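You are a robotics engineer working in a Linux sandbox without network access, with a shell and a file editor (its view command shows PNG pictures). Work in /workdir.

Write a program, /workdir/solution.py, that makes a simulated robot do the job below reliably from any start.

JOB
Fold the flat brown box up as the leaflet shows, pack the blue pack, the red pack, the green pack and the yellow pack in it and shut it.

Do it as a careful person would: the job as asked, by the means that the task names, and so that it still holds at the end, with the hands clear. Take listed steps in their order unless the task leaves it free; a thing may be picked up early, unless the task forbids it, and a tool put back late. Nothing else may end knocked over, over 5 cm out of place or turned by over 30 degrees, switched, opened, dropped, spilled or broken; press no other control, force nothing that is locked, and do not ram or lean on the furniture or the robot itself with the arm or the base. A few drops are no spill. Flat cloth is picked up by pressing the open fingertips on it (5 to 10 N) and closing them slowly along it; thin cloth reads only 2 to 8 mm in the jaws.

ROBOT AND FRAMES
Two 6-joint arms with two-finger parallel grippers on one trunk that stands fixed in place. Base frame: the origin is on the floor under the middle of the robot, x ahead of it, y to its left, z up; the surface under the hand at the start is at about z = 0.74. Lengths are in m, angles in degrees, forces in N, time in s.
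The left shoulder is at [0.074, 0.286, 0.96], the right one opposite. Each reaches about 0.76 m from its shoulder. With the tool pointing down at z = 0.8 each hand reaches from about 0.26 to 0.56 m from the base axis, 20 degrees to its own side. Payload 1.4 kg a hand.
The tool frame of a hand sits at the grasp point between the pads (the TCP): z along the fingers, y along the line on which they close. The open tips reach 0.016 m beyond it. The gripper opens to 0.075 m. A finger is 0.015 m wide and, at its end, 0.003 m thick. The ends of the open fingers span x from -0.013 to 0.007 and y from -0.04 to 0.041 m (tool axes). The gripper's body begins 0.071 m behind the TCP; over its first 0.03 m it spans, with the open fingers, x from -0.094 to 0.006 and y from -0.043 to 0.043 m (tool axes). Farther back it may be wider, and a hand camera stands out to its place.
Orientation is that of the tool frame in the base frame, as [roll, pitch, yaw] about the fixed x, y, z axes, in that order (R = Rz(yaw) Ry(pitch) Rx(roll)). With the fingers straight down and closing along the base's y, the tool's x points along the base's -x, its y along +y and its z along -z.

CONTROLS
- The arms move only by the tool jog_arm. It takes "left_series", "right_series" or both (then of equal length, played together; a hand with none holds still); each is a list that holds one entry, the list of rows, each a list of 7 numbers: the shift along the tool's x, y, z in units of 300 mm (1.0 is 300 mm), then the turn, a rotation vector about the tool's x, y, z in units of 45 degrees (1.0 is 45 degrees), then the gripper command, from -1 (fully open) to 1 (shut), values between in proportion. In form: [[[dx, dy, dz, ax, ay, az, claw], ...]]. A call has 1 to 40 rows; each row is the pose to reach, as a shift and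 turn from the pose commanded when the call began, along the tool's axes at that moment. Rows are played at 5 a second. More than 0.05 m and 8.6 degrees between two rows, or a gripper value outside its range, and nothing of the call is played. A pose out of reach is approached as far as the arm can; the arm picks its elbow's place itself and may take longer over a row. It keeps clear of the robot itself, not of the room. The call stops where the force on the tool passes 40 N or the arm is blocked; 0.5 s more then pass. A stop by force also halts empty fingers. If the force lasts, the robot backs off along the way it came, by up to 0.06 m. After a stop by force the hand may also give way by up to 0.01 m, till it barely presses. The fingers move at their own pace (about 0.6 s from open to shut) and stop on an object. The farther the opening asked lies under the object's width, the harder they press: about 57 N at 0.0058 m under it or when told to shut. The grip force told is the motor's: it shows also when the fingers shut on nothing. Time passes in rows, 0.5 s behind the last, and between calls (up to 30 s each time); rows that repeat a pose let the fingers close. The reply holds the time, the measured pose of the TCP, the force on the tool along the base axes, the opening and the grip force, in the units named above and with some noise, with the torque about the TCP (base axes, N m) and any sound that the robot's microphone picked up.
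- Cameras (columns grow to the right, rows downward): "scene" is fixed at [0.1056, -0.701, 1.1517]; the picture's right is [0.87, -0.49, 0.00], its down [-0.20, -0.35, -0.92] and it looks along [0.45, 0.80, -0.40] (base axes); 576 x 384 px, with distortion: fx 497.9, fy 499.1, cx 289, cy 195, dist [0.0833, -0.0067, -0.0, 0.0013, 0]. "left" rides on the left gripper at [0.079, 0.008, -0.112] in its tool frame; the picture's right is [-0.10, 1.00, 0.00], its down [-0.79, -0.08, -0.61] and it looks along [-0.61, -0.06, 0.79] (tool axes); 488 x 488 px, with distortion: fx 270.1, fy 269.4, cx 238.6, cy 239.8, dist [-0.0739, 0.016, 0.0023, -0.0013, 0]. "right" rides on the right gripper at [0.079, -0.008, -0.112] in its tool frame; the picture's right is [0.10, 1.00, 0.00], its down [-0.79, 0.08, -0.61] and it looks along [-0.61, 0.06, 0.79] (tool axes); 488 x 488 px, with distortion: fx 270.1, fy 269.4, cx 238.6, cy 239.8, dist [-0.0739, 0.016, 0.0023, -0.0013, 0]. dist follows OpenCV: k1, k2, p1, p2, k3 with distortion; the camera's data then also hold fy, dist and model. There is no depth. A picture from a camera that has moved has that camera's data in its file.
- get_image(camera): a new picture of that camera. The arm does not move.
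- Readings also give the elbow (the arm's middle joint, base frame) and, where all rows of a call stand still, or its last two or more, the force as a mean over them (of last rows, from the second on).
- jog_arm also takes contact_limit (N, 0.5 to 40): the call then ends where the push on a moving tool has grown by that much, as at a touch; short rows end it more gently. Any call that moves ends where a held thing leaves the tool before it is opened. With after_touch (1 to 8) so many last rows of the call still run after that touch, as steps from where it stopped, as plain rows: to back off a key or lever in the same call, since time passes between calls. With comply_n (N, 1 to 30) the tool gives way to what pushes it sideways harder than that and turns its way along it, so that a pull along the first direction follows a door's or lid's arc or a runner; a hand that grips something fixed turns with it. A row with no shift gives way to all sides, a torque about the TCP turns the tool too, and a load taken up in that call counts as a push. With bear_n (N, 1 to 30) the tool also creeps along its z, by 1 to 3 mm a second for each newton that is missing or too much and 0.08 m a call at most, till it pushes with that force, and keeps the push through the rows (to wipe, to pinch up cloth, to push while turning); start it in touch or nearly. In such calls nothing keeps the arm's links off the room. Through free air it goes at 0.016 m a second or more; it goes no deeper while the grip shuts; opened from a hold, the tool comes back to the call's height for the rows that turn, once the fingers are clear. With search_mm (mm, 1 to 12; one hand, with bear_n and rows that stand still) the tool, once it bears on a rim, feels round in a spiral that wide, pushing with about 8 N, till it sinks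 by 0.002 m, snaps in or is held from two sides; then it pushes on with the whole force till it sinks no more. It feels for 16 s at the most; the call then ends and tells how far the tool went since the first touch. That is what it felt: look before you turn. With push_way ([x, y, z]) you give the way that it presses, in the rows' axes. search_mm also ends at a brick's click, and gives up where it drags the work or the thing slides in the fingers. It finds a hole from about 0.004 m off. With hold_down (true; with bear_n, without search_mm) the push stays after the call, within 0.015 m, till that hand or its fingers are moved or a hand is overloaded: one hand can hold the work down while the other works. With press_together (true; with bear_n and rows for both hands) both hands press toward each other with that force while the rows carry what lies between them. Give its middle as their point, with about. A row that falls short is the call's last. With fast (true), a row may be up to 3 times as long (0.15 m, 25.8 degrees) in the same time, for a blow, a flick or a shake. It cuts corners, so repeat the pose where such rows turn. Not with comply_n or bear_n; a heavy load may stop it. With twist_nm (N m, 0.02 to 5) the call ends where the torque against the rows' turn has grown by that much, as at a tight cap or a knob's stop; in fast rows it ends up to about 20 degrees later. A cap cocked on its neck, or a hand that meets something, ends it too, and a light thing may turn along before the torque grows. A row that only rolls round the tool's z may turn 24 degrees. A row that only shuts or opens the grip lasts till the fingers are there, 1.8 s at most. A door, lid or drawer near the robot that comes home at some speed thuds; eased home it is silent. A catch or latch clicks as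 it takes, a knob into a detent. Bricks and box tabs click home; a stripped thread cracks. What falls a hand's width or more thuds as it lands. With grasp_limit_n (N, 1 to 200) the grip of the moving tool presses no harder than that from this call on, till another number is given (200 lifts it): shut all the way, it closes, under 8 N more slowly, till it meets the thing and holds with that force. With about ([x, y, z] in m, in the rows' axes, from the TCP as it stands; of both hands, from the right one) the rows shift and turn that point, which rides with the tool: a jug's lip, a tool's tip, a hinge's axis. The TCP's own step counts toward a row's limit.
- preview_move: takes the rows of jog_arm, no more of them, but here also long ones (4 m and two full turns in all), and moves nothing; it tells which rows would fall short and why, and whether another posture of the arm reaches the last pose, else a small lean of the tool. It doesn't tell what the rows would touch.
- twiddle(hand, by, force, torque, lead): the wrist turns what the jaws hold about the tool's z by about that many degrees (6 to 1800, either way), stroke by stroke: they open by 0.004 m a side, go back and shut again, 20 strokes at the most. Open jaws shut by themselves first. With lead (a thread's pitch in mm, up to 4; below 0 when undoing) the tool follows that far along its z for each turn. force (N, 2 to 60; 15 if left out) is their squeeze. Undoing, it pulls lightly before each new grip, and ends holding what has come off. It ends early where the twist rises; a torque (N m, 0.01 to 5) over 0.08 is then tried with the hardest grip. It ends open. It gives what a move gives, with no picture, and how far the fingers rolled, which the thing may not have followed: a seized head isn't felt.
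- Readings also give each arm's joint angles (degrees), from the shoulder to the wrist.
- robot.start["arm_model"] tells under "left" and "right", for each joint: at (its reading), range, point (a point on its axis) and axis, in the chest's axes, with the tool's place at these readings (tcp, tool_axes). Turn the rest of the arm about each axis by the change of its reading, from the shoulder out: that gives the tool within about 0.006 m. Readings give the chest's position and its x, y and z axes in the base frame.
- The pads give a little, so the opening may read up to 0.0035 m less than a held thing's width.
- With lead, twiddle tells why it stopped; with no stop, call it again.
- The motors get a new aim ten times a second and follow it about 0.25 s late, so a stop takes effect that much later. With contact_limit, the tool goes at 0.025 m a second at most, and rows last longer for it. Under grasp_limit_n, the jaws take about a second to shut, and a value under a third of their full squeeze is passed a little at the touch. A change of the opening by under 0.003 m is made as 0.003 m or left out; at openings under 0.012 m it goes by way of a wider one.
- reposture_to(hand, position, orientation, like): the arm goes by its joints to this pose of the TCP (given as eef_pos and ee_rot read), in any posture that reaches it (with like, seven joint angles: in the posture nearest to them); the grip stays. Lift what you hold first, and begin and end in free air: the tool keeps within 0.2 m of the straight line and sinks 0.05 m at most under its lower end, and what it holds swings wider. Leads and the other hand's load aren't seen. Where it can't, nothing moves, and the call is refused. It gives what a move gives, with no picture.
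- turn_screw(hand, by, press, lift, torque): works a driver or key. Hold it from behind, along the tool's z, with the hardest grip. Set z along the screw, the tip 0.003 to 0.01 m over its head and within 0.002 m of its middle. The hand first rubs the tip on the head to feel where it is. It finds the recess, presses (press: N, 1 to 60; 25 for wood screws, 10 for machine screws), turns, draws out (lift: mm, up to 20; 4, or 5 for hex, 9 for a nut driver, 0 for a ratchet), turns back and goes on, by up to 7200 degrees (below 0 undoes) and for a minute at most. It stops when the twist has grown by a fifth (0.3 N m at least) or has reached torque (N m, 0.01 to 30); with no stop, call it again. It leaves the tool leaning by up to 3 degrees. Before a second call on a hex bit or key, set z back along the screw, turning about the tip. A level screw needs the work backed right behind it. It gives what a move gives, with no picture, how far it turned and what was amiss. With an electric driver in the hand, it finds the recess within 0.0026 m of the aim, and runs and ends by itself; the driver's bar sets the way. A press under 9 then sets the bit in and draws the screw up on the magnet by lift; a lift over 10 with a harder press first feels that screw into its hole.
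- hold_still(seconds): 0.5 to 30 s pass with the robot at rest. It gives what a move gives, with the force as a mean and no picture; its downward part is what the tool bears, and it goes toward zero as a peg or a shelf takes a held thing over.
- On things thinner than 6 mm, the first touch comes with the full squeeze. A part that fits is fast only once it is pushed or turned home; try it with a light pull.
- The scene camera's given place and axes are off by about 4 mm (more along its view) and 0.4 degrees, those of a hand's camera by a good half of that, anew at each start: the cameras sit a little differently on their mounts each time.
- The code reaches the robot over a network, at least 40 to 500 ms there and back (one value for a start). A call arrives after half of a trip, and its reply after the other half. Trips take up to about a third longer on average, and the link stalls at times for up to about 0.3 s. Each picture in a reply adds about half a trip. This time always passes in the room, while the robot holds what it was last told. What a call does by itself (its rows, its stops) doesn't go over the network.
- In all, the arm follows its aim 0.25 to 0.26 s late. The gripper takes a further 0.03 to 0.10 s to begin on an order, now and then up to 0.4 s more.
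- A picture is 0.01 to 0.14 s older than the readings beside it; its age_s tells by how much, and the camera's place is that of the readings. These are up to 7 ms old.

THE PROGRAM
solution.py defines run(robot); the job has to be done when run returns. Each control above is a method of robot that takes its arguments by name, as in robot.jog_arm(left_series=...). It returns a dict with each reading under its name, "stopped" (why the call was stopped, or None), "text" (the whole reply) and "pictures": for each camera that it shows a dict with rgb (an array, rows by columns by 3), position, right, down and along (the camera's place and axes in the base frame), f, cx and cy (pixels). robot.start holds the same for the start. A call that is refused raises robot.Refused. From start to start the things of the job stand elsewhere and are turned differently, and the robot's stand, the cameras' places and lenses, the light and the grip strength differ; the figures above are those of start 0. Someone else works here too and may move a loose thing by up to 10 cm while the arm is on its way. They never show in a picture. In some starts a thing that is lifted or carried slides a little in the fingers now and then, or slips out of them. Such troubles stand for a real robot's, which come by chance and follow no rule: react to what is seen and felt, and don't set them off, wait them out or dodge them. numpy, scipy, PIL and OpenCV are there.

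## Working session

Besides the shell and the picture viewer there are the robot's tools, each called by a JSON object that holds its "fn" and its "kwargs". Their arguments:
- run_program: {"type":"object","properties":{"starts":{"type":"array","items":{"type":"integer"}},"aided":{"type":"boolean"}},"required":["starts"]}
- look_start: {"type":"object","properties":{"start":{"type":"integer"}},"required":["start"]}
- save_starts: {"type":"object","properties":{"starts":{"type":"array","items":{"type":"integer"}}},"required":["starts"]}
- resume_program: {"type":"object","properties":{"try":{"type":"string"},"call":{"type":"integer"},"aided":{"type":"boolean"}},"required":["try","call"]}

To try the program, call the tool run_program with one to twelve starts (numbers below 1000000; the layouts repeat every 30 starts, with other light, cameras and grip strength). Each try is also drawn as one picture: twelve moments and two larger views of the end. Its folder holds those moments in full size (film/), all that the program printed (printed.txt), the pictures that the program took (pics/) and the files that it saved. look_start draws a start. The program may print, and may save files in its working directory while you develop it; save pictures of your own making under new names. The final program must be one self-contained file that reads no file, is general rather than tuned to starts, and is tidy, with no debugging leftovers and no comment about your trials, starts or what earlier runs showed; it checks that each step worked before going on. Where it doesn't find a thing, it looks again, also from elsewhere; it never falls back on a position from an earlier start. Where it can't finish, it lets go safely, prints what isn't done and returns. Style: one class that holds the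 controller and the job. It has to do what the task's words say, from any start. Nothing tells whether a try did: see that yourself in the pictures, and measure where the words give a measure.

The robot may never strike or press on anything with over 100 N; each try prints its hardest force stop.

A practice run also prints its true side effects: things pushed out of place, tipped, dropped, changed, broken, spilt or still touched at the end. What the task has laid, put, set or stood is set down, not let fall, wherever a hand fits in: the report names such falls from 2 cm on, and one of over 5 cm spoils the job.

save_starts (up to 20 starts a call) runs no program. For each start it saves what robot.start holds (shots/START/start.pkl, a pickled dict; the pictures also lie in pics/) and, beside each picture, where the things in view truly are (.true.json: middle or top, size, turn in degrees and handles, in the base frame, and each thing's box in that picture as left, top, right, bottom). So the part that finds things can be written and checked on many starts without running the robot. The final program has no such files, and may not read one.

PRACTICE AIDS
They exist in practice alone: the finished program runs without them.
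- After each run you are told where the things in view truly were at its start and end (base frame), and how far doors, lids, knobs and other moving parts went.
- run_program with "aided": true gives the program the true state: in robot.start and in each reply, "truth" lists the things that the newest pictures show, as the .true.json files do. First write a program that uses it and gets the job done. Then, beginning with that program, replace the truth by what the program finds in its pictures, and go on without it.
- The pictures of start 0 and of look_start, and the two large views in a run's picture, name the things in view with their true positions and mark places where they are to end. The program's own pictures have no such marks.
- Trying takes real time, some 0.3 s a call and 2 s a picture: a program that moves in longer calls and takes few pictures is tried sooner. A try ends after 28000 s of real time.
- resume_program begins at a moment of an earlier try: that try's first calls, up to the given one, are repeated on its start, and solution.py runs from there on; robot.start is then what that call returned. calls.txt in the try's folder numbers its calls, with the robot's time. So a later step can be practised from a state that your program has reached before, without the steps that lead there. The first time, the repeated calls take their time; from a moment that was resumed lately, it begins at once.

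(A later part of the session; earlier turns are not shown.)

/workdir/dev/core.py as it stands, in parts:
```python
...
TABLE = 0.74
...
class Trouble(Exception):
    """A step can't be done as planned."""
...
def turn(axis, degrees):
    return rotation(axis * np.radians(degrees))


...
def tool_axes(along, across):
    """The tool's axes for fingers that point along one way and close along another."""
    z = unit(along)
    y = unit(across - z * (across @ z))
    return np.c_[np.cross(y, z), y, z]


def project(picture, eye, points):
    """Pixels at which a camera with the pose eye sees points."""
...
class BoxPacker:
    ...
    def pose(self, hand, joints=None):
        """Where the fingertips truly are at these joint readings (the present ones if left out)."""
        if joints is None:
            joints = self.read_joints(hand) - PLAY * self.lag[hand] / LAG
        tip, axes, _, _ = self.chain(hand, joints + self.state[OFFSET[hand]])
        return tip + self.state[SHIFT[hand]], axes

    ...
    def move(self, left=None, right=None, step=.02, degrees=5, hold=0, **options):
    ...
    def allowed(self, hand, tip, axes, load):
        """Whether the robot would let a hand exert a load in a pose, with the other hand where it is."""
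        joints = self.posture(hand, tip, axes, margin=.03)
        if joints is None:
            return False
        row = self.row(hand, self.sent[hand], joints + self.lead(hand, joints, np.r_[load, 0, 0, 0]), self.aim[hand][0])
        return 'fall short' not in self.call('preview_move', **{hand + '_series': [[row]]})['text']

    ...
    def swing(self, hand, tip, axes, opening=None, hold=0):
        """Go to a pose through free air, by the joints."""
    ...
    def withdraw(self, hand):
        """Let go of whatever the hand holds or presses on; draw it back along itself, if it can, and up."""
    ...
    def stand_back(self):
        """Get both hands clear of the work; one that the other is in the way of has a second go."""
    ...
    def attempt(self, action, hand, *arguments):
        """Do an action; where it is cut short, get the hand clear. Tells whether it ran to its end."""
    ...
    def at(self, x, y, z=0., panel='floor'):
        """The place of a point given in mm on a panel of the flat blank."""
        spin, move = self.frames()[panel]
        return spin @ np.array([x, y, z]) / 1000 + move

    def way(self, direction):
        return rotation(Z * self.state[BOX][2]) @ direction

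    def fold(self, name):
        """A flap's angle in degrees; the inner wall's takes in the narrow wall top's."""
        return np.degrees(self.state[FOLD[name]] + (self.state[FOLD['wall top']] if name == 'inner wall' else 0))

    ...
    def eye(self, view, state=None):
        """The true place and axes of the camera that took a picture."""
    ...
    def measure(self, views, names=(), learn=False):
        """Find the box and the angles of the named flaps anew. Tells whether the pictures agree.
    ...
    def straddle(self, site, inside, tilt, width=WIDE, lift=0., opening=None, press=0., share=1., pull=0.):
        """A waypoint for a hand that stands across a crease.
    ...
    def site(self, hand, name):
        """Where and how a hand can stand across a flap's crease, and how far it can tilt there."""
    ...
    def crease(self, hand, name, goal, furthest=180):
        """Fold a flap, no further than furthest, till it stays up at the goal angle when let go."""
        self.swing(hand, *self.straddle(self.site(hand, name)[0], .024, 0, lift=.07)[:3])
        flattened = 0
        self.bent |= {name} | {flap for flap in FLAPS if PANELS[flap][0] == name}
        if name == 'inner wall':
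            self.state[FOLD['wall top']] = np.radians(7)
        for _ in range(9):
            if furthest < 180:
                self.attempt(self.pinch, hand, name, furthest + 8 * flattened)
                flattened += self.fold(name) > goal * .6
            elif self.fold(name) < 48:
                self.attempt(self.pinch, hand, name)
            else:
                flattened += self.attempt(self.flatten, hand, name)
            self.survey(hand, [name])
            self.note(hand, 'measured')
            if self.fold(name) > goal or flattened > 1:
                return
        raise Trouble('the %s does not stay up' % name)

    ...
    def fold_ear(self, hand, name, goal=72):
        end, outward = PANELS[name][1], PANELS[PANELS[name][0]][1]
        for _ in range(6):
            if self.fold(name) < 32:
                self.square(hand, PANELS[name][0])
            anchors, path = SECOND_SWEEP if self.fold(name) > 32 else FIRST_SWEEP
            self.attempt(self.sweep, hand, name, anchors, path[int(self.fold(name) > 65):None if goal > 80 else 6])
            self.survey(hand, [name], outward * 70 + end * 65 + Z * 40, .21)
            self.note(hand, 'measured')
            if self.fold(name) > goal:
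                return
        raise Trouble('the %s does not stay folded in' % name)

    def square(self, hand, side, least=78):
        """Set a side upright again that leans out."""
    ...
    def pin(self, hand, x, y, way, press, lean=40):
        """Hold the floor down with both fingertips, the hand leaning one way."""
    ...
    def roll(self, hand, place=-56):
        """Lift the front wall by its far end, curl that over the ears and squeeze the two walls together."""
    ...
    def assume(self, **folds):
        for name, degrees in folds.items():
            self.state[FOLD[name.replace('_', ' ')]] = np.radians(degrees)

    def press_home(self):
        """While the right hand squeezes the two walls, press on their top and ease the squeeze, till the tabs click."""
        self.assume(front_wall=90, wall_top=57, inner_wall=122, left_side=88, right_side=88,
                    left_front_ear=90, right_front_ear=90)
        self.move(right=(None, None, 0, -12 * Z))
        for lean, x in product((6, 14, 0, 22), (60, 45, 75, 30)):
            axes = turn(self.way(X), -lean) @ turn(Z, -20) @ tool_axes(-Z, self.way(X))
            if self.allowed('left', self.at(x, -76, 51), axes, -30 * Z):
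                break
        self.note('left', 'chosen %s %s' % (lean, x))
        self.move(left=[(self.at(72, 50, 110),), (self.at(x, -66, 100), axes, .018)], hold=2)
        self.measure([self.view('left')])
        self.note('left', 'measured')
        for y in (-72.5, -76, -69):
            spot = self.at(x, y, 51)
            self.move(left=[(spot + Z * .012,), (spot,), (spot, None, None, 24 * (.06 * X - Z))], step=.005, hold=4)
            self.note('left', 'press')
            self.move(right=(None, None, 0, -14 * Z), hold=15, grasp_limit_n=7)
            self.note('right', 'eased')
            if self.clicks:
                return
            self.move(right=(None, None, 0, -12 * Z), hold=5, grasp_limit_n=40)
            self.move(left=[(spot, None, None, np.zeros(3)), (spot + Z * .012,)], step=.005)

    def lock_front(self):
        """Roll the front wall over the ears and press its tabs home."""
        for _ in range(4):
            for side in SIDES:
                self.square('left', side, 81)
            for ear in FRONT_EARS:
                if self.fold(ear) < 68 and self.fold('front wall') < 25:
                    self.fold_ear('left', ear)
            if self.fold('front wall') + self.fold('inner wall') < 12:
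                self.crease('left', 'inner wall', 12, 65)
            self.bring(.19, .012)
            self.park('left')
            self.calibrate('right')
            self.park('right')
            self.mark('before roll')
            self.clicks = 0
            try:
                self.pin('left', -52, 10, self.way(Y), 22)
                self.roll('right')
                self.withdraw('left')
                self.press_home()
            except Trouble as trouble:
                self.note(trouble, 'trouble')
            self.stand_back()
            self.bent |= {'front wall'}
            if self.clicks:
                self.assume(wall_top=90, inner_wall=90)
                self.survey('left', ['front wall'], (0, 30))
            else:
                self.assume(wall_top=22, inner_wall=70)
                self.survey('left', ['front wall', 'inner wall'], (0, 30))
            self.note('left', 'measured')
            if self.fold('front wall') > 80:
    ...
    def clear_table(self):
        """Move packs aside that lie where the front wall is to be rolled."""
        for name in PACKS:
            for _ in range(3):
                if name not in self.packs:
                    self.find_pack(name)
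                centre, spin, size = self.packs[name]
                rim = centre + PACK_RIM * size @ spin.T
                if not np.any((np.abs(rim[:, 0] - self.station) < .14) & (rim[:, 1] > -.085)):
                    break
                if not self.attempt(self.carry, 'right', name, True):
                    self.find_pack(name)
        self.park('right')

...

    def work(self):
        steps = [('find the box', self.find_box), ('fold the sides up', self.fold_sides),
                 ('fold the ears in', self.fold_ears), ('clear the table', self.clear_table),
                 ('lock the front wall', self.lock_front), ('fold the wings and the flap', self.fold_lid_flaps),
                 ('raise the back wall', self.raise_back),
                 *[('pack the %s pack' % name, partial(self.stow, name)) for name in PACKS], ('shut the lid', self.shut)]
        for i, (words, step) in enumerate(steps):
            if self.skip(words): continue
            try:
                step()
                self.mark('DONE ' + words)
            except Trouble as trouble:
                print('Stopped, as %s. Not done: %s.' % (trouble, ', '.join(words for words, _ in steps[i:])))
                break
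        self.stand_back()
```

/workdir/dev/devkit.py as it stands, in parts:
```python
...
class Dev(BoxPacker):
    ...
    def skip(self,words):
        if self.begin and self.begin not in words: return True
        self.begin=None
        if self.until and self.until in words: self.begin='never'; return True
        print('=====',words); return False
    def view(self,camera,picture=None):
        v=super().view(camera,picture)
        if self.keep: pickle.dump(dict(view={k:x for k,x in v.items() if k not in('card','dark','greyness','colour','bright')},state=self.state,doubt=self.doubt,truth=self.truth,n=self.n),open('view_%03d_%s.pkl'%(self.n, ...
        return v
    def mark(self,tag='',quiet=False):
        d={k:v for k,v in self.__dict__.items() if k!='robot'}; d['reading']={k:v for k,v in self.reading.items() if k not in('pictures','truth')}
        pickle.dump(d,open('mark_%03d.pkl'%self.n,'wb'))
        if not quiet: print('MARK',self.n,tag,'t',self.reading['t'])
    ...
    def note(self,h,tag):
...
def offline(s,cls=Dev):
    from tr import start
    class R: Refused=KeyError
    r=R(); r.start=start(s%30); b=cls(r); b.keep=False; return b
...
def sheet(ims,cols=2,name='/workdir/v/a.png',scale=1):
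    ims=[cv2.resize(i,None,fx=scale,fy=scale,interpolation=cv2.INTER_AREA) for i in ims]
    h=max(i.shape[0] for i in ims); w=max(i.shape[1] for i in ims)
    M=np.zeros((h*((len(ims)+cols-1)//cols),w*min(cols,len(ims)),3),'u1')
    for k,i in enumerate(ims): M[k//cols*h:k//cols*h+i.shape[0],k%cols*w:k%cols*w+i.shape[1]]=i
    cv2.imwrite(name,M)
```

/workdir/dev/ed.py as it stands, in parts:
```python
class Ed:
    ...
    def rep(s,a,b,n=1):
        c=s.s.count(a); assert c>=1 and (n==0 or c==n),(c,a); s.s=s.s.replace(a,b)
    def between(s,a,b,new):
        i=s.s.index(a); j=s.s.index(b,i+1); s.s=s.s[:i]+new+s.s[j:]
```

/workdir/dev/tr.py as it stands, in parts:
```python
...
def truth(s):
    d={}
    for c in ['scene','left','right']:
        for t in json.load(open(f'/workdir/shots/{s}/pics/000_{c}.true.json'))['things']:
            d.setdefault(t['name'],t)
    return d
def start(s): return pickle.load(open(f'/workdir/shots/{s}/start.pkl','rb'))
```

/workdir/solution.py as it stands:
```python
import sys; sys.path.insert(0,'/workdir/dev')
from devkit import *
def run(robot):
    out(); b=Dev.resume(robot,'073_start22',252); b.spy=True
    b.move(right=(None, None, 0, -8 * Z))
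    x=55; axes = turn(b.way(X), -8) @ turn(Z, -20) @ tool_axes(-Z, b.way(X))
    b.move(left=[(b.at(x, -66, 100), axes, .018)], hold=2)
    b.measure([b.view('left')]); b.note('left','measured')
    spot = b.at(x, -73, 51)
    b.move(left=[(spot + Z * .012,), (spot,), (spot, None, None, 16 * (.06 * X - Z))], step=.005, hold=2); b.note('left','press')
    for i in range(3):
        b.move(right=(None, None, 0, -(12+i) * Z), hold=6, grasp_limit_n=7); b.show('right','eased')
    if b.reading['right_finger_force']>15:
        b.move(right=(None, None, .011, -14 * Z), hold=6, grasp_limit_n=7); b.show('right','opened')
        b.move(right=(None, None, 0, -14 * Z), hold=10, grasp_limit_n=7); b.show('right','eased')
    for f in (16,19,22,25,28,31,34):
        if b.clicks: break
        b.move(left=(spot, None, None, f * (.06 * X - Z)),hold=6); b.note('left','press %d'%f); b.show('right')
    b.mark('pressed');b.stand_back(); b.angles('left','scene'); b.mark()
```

```bash
cd /workdir; cat dev/tr.py; ls shots/3 shots/3/pics; python3 - <<'E'
import json,glob
for s in range(30):
    T={}
    for f in glob.glob(f'/workdir/shots/{s}/pics/*.true.json'):
        d=json.load(open(f))
        for t in (d if isinstance(d,list) else d.get('things',d.get('truth'))): T[t['name']]=t
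    if s==0: print(list(T))
    b=T['flat brown box']
    print(s,[round(c,3) for c in b['centre'][:2]],round(b['yaw']),{k[:6]:[round(c,2) for c in t['centre'][:2]] for k,t in T.items() if not k.startswith('flat')})
E
```

```text
import json, numpy as np, pickle
def truth(s):
    d={}
    for c in ['scene','left','right']:
        for t in json.load(open(f'/workdir/shots/{s}/pics/000_{c}.true.json'))['things']:
            d.setdefault(t['name'],t)
    return d
def start(s): return pickle.load(open(f'/workdir/shots/{s}/start.pkl','rb'))
shots/3:
pics
start.pkl

shots/3/pics:
000_left.json
000_left.png
000_left.true.json
000_right.json
000_right.png
000_right.true.json
000_scene.json
000_scene.png
000_scene.true.json
['flat brown box', 'blue pack', 'flat brown box inside', 'red pack', 'green pack', 'yellow pack', 'flat brown box left back ear', 'flat brown box left side', 'flat brown box left lid wing', 'flat brown box back wall', 'flat brown box left front ear', 'flat brown box lid', 'flat brown box lid flap', 'flat brown box front wall', 'flat brown box wall top', 'flat brown box inner wall']
0 [0.477, 0.073] 33 {'blue p': [0.36, -0.26], 'red pa': [0.49, -0.22], 'green ': [0.66, -0.15], 'yellow': [0.74, -0.15]}
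1 [0.413, 0.143] 153 {'blue p': [0.3, -0.24], 'red pa': [0.54, -0.2], 'green ': [0.42, -0.2], 'yellow': [0.58, 0.0]}
2 [0.476, 0.093] -10 {'blue p': [0.39, -0.18], 'red pa': [0.36, -0.34], 'green ': [0.6, -0.23], 'yellow': [0.59, -0.31]}
3 [0.463, 0.147] -2 {'blue p': [0.45, -0.1], 'red pa': [0.66, -0.18], 'green ': [0.38, -0.2], 'yellow': [0.55, -0.13]}
4 [0.49, 0.014] 0 {'blue p': [0.51, -0.31], 'red pa': [0.62, -0.31], 'green ': [0.67, -0.18], 'yellow': [0.38, -0.21]}
5 [0.481, 0.143] 23 {'blue p': [0.4, -0.16], 'red pa': [0.48, -0.24], 'green ': [0.58, -0.1], 'yellow': [0.57, -0.16]}
6 [0.376, 0.165] -12 {'blue p': [0.27, -0.1], 'red pa': [0.39, -0.21], 'green ': [0.49, -0.05], 'yellow': [0.51, -0.16]}
7 [0.496, 0.138] 12 {'blue p': [0.46, -0.26], 'red pa': [0.35, -0.06], 'green ': [0.48, -0.12], 'yellow': [0.36, -0.22]}
8 [0.431, 0.177] -7 {'blue p': [0.69, -0.06], 'red pa': [0.5, -0.07], 'green ': [0.53, -0.18], 'yellow': [0.35, -0.22]}
9 [0.475, 0.093] 9 {'blue p': [0.59, -0.18], 'red pa': [0.44, -0.23], 'green ': [0.59, -0.29], 'yellow': [0.75, -0.25]}
10 [0.412, 0.234] -18 {'blue p': [0.49, -0.09], 'red pa': [0.6, 0.09], 'green ': [0.38, -0.13], 'yellow': [0.59, -0.15]}
11 [0.495, 0.164] -13 {'blue p': [0.5, -0.14], 'red pa': [0.36, -0.15], 'green ': [0.62, -0.15], 'yellow': [0.57, -0.06]}
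12 [0.434, 0.06] -6 {'blue p': [0.31, -0.26], 'red pa': [0.57, -0.11], 'green ': [0.43, -0.22], 'yellow': [0.59, -0.31]}
13 [0.476, 0.086] -19 {'blue p': [0.37, -0.18], 'red pa': [0.49, -0.18], 'green ': [0.64, -0.15], 'yellow': [0.69, -0.08]}
14 [0.405, 0.094] -2 {'blue p': [0.28, -0.3], 'red pa': [0.46, -0.22], 'green ': [0.32, -0.18], 'yellow': [0.39, -0.18]}
15 [0.418, 0.19] 30 {'blue p': [0.53, -0.25], 'red pa': [0.48, -0.13], 'green ': [0.48, -0.06], 'yellow': [0.33, -0.03]}
16 [0.441, 0.141] 46 {'blue p': [0.53, -0.1], 'red pa': [0.36, -0.17], 'green ': [0.48, -0.23], 'yellow': [0.64, -0.25]}
17 [0.441, 0.08] 10 {'blue p': [0.67, -0.13], 'red pa': [0.44, -0.14], 'green ': [0.53, -0.23], 'yellow': [0.3, -0.16]}
18 [0.534, 0.173] 43 {'blue p': [0.48, -0.21], 'red pa': [0.64, -0.15], 'green ': [0.42, -0.02], 'yellow': [0.53, -0.32]}
19 [0.394, 0.084] 19 {'blue p': [0.36, -0.34], 'red pa': [0.34, -0.23], 'green ': [0.55, -0.21], 'yellow': [0.51, -0.09]}
20 [0.465, 0.172] -16 {'blue p': [0.66, -0.07], 'red pa': [0.44, -0.05], 'green ': [0.51, -0.13], 'yellow': [0.46, -0.2]}
21 [0.527, 0.224] 21 {'blue p': [0.3, -0.05], 'red pa': [0.38, -0.14], 'green ': [0.5, -0.01], 'yellow': [0.36, 0.04]}
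22 [0.453, 0.222] -10 {'blue p': [0.42, -0.02], 'red pa': [0.45, -0.12], 'green ': [0.55, -0.02], 'yellow': [0.62, -0.14]}
23 [0.496, 0.146] -172 {'blue p': [0.51, -0.23], 'red pa': [0.44, -0.33], 'green ': [0.68, -0.32], 'yellow': [0.62, -0.19]}
24 [0.481, -0.014] 3 {'blue p': [0.46, -0.29], 'red pa': [0.33, -0.28], 'green ': [0.48, -0.23], 'yellow': [0.57, -0.37]}
25 [0.472, 0.164] -21 {'blue p': [0.36, -0.06], 'red pa': [0.36, -0.22], 'green ': [0.45, -0.24], 'yellow': [0.59, -0.14]}
26 [0.54, 0.18] 30 {'blue p': [0.75, -0.1], 'red pa': [0.41, -0.07], 'green ': [0.6, -0.14], 'yellow': [0.66, -0.03]}
27 [0.514, 0.248] -11 {'blue p': [0.43, 0.04], 'red pa': [0.49, -0.21], 'green ': [0.58, -0.01], 'yellow': [0.67, -0.05]}
28 [0.43, 0.207] 3 {'blue p': [0.32, -0.19], 'red pa': [0.44, -0.18], 'green ': [0.3, -0.04], 'yellow': [0.6, -0.06]}
29 [0.453, 0.057] -30 {'blue p': [0.55, -0.32], 'red pa': [0.49, -0.21], 'green ': [0.62, -0.08], 'yellow': [0.61, -0.22]}
```

```bash
cd /workdir/dev; cat > p20.py <<'E'
from devkit import *
from tr import *
ims=[]
for s in range(30):
    b=offline(s); v=BoxPacker.view(b,'scene',b.robot.start['pictures']['scene'])
    xs=np.arange(.15,.85,.0025); ys=np.arange(.75,-.45,-.005)
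    G=np.stack([*np.meshgrid(xs,ys),np.full((len(ys),len(xs)),TABLE)],-1)
    px=project(v,b.eye(v),G).astype('f4')
    im=cv2.remap(v['rgb'][...,::-1],px[...,0],px[...,1],cv2.INTER_LINEAR)
    x0=truth(s)['flat brown box']['centre'][0]
    for x,c in((x0-.17,(0,0,255)),(.3,(0,255,0))): cv2.line(im,(int((x-.15)/.0025),0),(int((x-.15)/.0025),240),c,1)
    cv2.putText(im,'%d %.3f'%(s,x0),(100,15),0,.5,(0,255,255),1)
    ims.append(im)
sheet(ims,6)
E
python3 p20.py
```

```text
(no output)
```

View /workdir/v/a.png

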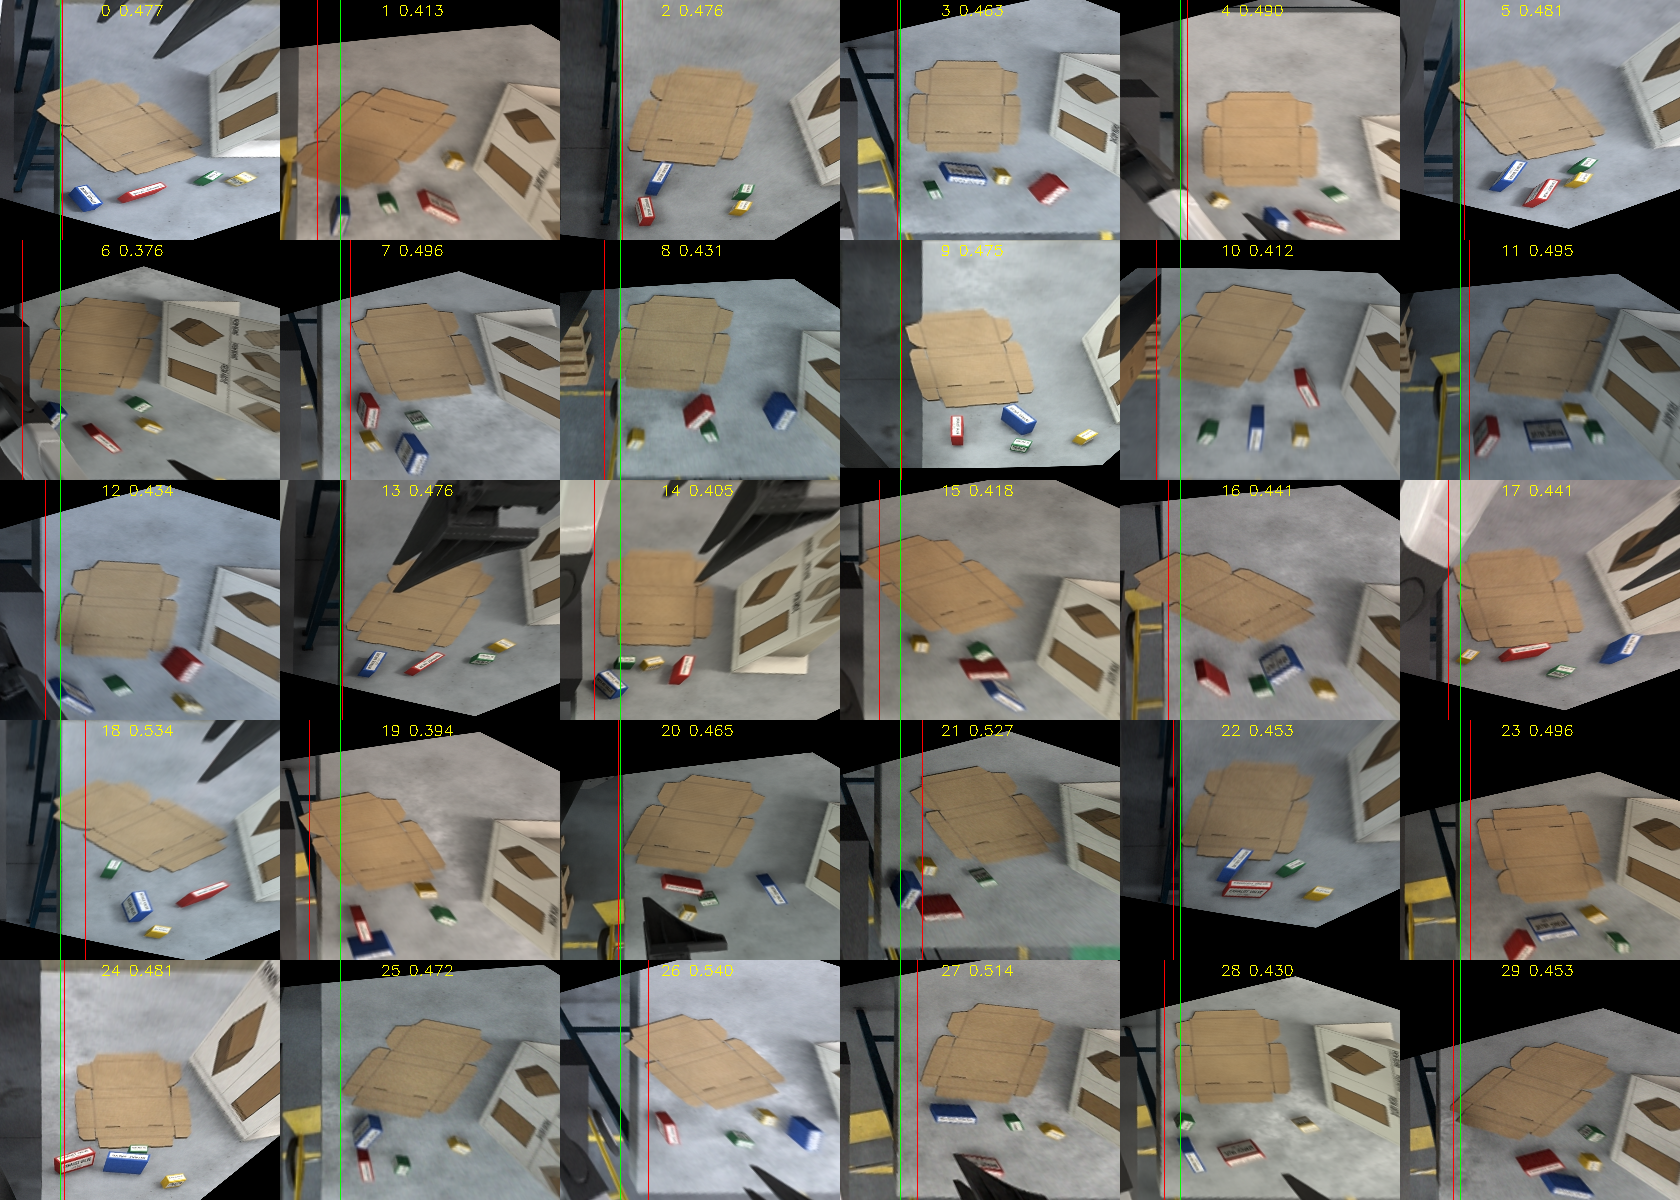

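```bash
cd /workdir; sed -e "s/, 'stops so far[^']*'//;s/'stops so far[^']*'//" -e 's/  */ /g' -e 's/\[ /[/g' runs/066_start3/out.txt | cut -c1-170 | head -75
```

```text
===== find the box
MARK 20 DONE find the box t 36.1
===== fold the sides up
 call 23 stopped in row 19 (left hand): the force on the tool passed its limit at 40 N (the readings are from after the stop); the commanded pose is now the measured one 
 TROUBLE 23 a move was cut short: stopped in row 19 (left hand): the force on the tool passed its limit at 40 N (the readings are from after the stop); the commanded pose
 call 24 None []
 26 true 0.465 0.147 -1 
 est [0.98 1.01] [0.464 0.144] -1 
 call 27 None []
 call 28 None []
top 28 l tip [-84.8 5.9 0. ] err [10.8 5.9 -20.1] rot [1.6 -3.4 0.8] F [-5. -1. 28.] w 6.0 N 0.1
 call 29 None []
 31 true 0.463 0.147 -2 
 est [0.99 1. ] [0.461 0.144] -2 
 call 32 None []
 call 33 None []
top 33 l tip [-108.2 6.7 13. ] err [-12.6 6.7 -7.1] rot [2.1 2.6 -0.6] F [-6. -1. 30.] w 47.0 N 9.0
 call 34 None []
 36 true 0.460 0.147 -2 LS 24
 est [0.96 1. ] [0.458 0.144] -2 LS 22
 call 37 None []
 call 38 None []
top 38 l tip [-85.4 6.4 1.8] err [6.9 6.4 -18.3] rot [1.5 -2.9 0.2] F [-4. 0. 29.] w 11.2 N 2.4
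 call 39 None []
 41 true 0.458 0.147 -2 LS 66
 est [0.99 1. ] [0.455 0.144] -2 LS 67
 call 42 None []
 call 43 None []
closed 43 l tip [-64.2 6.8 4.1] err [-7.7 6.8 -5. ] rot [2.1 1.3 -0.2] F [-5. -1. 29.] w 26.2 N 7.9
 call 44 None []
flat 44 l tip [-66. 7.5 3.1] err [-8.8 7.5 -4.3] rot [1.6 1.4 1.4] F [-3. 0. 26.] w 26.0 N 5.6
 call 45 None []
 47 true 0.458 0.147 -2 LFE -9 LBE -9 LS 84
 est [0.96 0.98] [0.456 0.145] -2 LS 85 LFE -7 LBE -7
 call 48 None []
 call 49 None []
 call 50 None []
gripped 50 l tip [-104.7 4.3 14. ] err [0. 0. 0.] rot [0. 0. 0.] F [-0. -0. 0.] w 10.3 N 0.1
 call 51 None []
slid 51 l tip [-137.9 153.8 17.4] err [0. 0. 0.] rot [0. 0. 0.] F [1. -0. -0.] w 2.2 N 30.3
 call 52 None []
 54 true 0.421 0.299 0 LFE -9 LBE -9 LS 84
 est [0.9 0.98] [0.419 0.298] 0 LS 86 LFE -9 LBE -7
 call 55 None []
 call 57 None []
 call 59 None []
 call 61 None []
 call 64 None []
 call 65 None []
 call 66 None []
top 66 l tip [79.5 1.5 2.4] err [-16.2 1.5 -16.8] rot [-1.2 2.5 -0.2] F [6. 0. 21.] w 31.0 N 0.0
 call 67 None []
 69 true 0.417 0.299 0 LFE -9 LBE -9 LS 84 RS 25
 est [0.93 0.98] [0.416 0.299] 0 LS 83 LFE -8 LBE -7 RS 24
 call 70 None []
 call 71 None []
top 71 l tip [65.7 1.6 -4.8] err [-26.1 1.6 -24. ] rot [-0.9 4.7 0.4] F [6. 1. 19.] w 0.0 N 17.6
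 call 72 None []
 74 true 0.412 0.298 0 LFE -9 LBE -9 LS 84 RS 12
 est [0.9 0.99] [0.411 0.298] 0 LS 82 LFE -7 RS 11
 call 75 None []
 call 76 stopped in row 14 (left hand): the force on the tool passed its limit at 63 N (the readings are from after the stop); the commanded pose is now the measured one 
 TROUBLE 76 a move was cut short: stopped in row 14 (left hand): the force on the tool passed its limit at 63 N (the readings are from after the stop); the commanded pose
 call 77 None []
 79 true 0.409 0.299 -1 LFE -9 LBE -9 LS 84 RS 14
 est [0.92 0.99] [0.408 0.299] 0 LS 82 LFE -7 RS 13
 call 80 None []
 call 81 None []
top 81 l tip [86.4 -5.6 6.7] err [-8.1 -5.6 -12.5] rot [-2.3 1.7 -1.1] F [8. 1. 19.] w 40.3 N 2.8
 call 82 None []
 84 true 0.389 0.301 -3 LFE -9 LBE -9 LS 83 RS 28
 est [0.97 0.97] [0.388 0.301] -3 LS 85 LFE -6 RS 29
 call 85 None []
 call 86 None []
top 86 l tip [72.3 -2.5 1. ] err [-17.8 -2.5 -18.2] rot [-1.7 4.1 -0.5] F [7. 1. 19.] w 24.3 N 0.0
```

```bash
cd /workdir/dev; cp core.py core_074.py; cat > e1.py <<'E'
from ed import Ed
with Ed() as e:
    e.between("    def press_home(self):", "    def lock_front(self):", '''    def press_home(self):
        """While the right hand holds the two walls together, press on their top till the tabs click."""
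        self.assume(front_wall=90, wall_top=57, inner_wall=122, left_side=88, right_side=88,
                    left_front_ear=90, right_front_ear=90)
        tip, axes = self.pose('left', self.joints['left'])
        self.move(left=[(tip - axes[:, 2] * .006, None, None, np.zeros(3)), (tip - axes[:, 2] * .11,),
                        (self.at(72, 60, 110),)])
        self.move(right=(None, None, 0, -10 * Z))
        for lean, x in product((8, 14, 0, 22), (55, 65, 45, 75)):
            axes = turn(self.way(X), -lean) @ turn(Z, -20) @ tool_axes(-Z, self.way(X))
            if self.allowed('left', self.at(x, -76, 51), axes, -30 * Z):
                break
        self.note('left', 'chosen %s %s' % (lean, x))
        self.move(left=(self.at(x, -66, 100), axes, .018), hold=2)
        self.measure([self.view('left')])
        self.note('left', 'measured')
        grip, down = self.pose('right', self.joints['right'])[0], .06 * X - Z
        for y, gap in ((-73, .011), (-75.5, .013), (-70.5, .012)):
            spot = self.at(x, y, 51)
            self.move(left=[(spot + Z * .012,), (spot,), (spot, None, None, 16 * down)], step=.005, hold=2)
            self.note('left', 'press')
            self.move(right=(None, None, gap, -12 * Z), hold=6, grasp_limit_n=7)
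            self.move(right=(None, None, 0), hold=10)
            self.note('right', 'eased')
            for press in range(19, 32, 3):
                self.move(left=(spot, None, None, press * down), hold=5)
                self.note('left', 'press %d' % press)
                if self.clicks:
                    return
            self.move(left=(spot, None, None, 10 * down))
            self.move(right=[(None, None, .014, np.zeros(3)), (grip,), (None, None, 0)], hold=8, grasp_limit_n=40)
            self.move(right=(None, None, 0, -10 * Z), left=[(spot, None, None, np.zeros(3))])
            self.move(left=(spot + Z * .015,), step=.005)

''')
    e.rep("""                self.pin('left', -52, 10, self.way(Y), 22)
                self.roll('right')
                self.withdraw('left')
""","""                self.pin('left', -38, 10, self.way(Y), 22)
                self.roll('right')
""")
    e.rep("""(np.abs(rim[:, 0] - self.station) < .14) & (rim[:, 1] > -.085)""","""(np.abs(rim[:, 0] - self.station + .03) < .16) & (rim[:, 1] > -.125)""")
    e.rep("""        self.swing(hand, *self.straddle(self.site(hand, name)[0], .024, 0, lift=.07)[:3])
        flattened = 0
""","""        if self.fold(name) > goal:
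            return
        self.swing(hand, *self.straddle(self.site(hand, name)[0], .024, 0, lift=.07)[:3])
        flattened = 0
""")
    e.rep("""        for _ in range(6):
            if self.fold(name) < 32:
                self.square""","""        for _ in range(6):
            if self.fold(name) > goal:
                return
            if self.fold(name) < 32:
                self.square""")
    e.rep("""            self.note(hand, 'measured')
            if self.fold(name) > goal:
                return
        raise Trouble('the %s does not stay folded in' % name)""","""            self.note(hand, 'measured')
        if self.fold(name) < goal:
            raise Trouble('the %s does not stay folded in' % name)""")
    e.between("        for i, (words, step) in enumerate(steps):", "        self.stand_back()\n" , "@@", ) if False else None
s=open('core.py').read()
i=s.index("        for i, (words, step) in enumerate(steps):")
s=s[:i]+'''        for i, (words, step) in enumerate(steps):
            if self.skip(words): continue
            if not any(self.manage(step) for _ in range(2)):
                print('Not done: %s.' % ', '.join(words for words, _ in steps[i:]))
                break
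            self.mark('DONE ' + words)
        self.stand_back()
'''
s=s.replace('''    def work(self):
''','''    def manage(self, step):
        """Do a step of the job; where it fails, stand back and look at the box anew. Tells whether it is done."""
        try:
            step()
            return True
        except Trouble as trouble:
            print('Interrupted, as %s.' % trouble)
            self.stand_back()
            self.attempt(self.survey, 'left', (), (0, 30))
            return False

    def work(self):
''')
open('core.py','w').write(s)
E
python3 e1.py; cat ed.py; grep -n "def press_home" -A3 core.py; grep -n "def lock_front" core.py; python3 -c "import core"; cd ..; ./mk '' 0 '' '' 'top|lifted|roll|squeezed|press|eased|upright|over|folded|entered' ''; cat solution.py
```

```text
class Ed:
    def __init__(s,p='/workdir/dev/core.py'): s.p=p; s.s=open(p).read()
    def __enter__(s): return s
    def __exit__(s,*a):
        if a[0] is None: open(s.p,'w').write(s.s)
    def rep(s,a,b,n=1):
        c=s.s.count(a); assert c>=1 and (n==0 or c==n),(c,a); s.s=s.s.replace(a,b)
    def between(s,a,b,new):
        i=s.s.index(a); j=s.s.index(b,i+1); s.s=s.s[:i]+new+s.s[j:]
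1022:    def press_home(self):
1023-        """While the right hand holds the two walls together, press on their top till the tabs click."""
1024-        self.assume(front_wall=90, wall_top=57, inner_wall=122, left_side=88, right_side=88,
1025-                    left_front_ear=90, right_front_ear=90)
1056:    def lock_front(self):
import sys; sys.path.insert(0,'/workdir/dev')
from devkit import *
def run(robot):
    out(); b=Dev.resume(robot,'',0) if '' else Dev(robot)
    b.spy='top|lifted|roll|squeezed|press|eased|upright|over|folded|entered'; b.begin='' or None; b.until='' or None
    
    b.work(); b.angles('left','scene')
```

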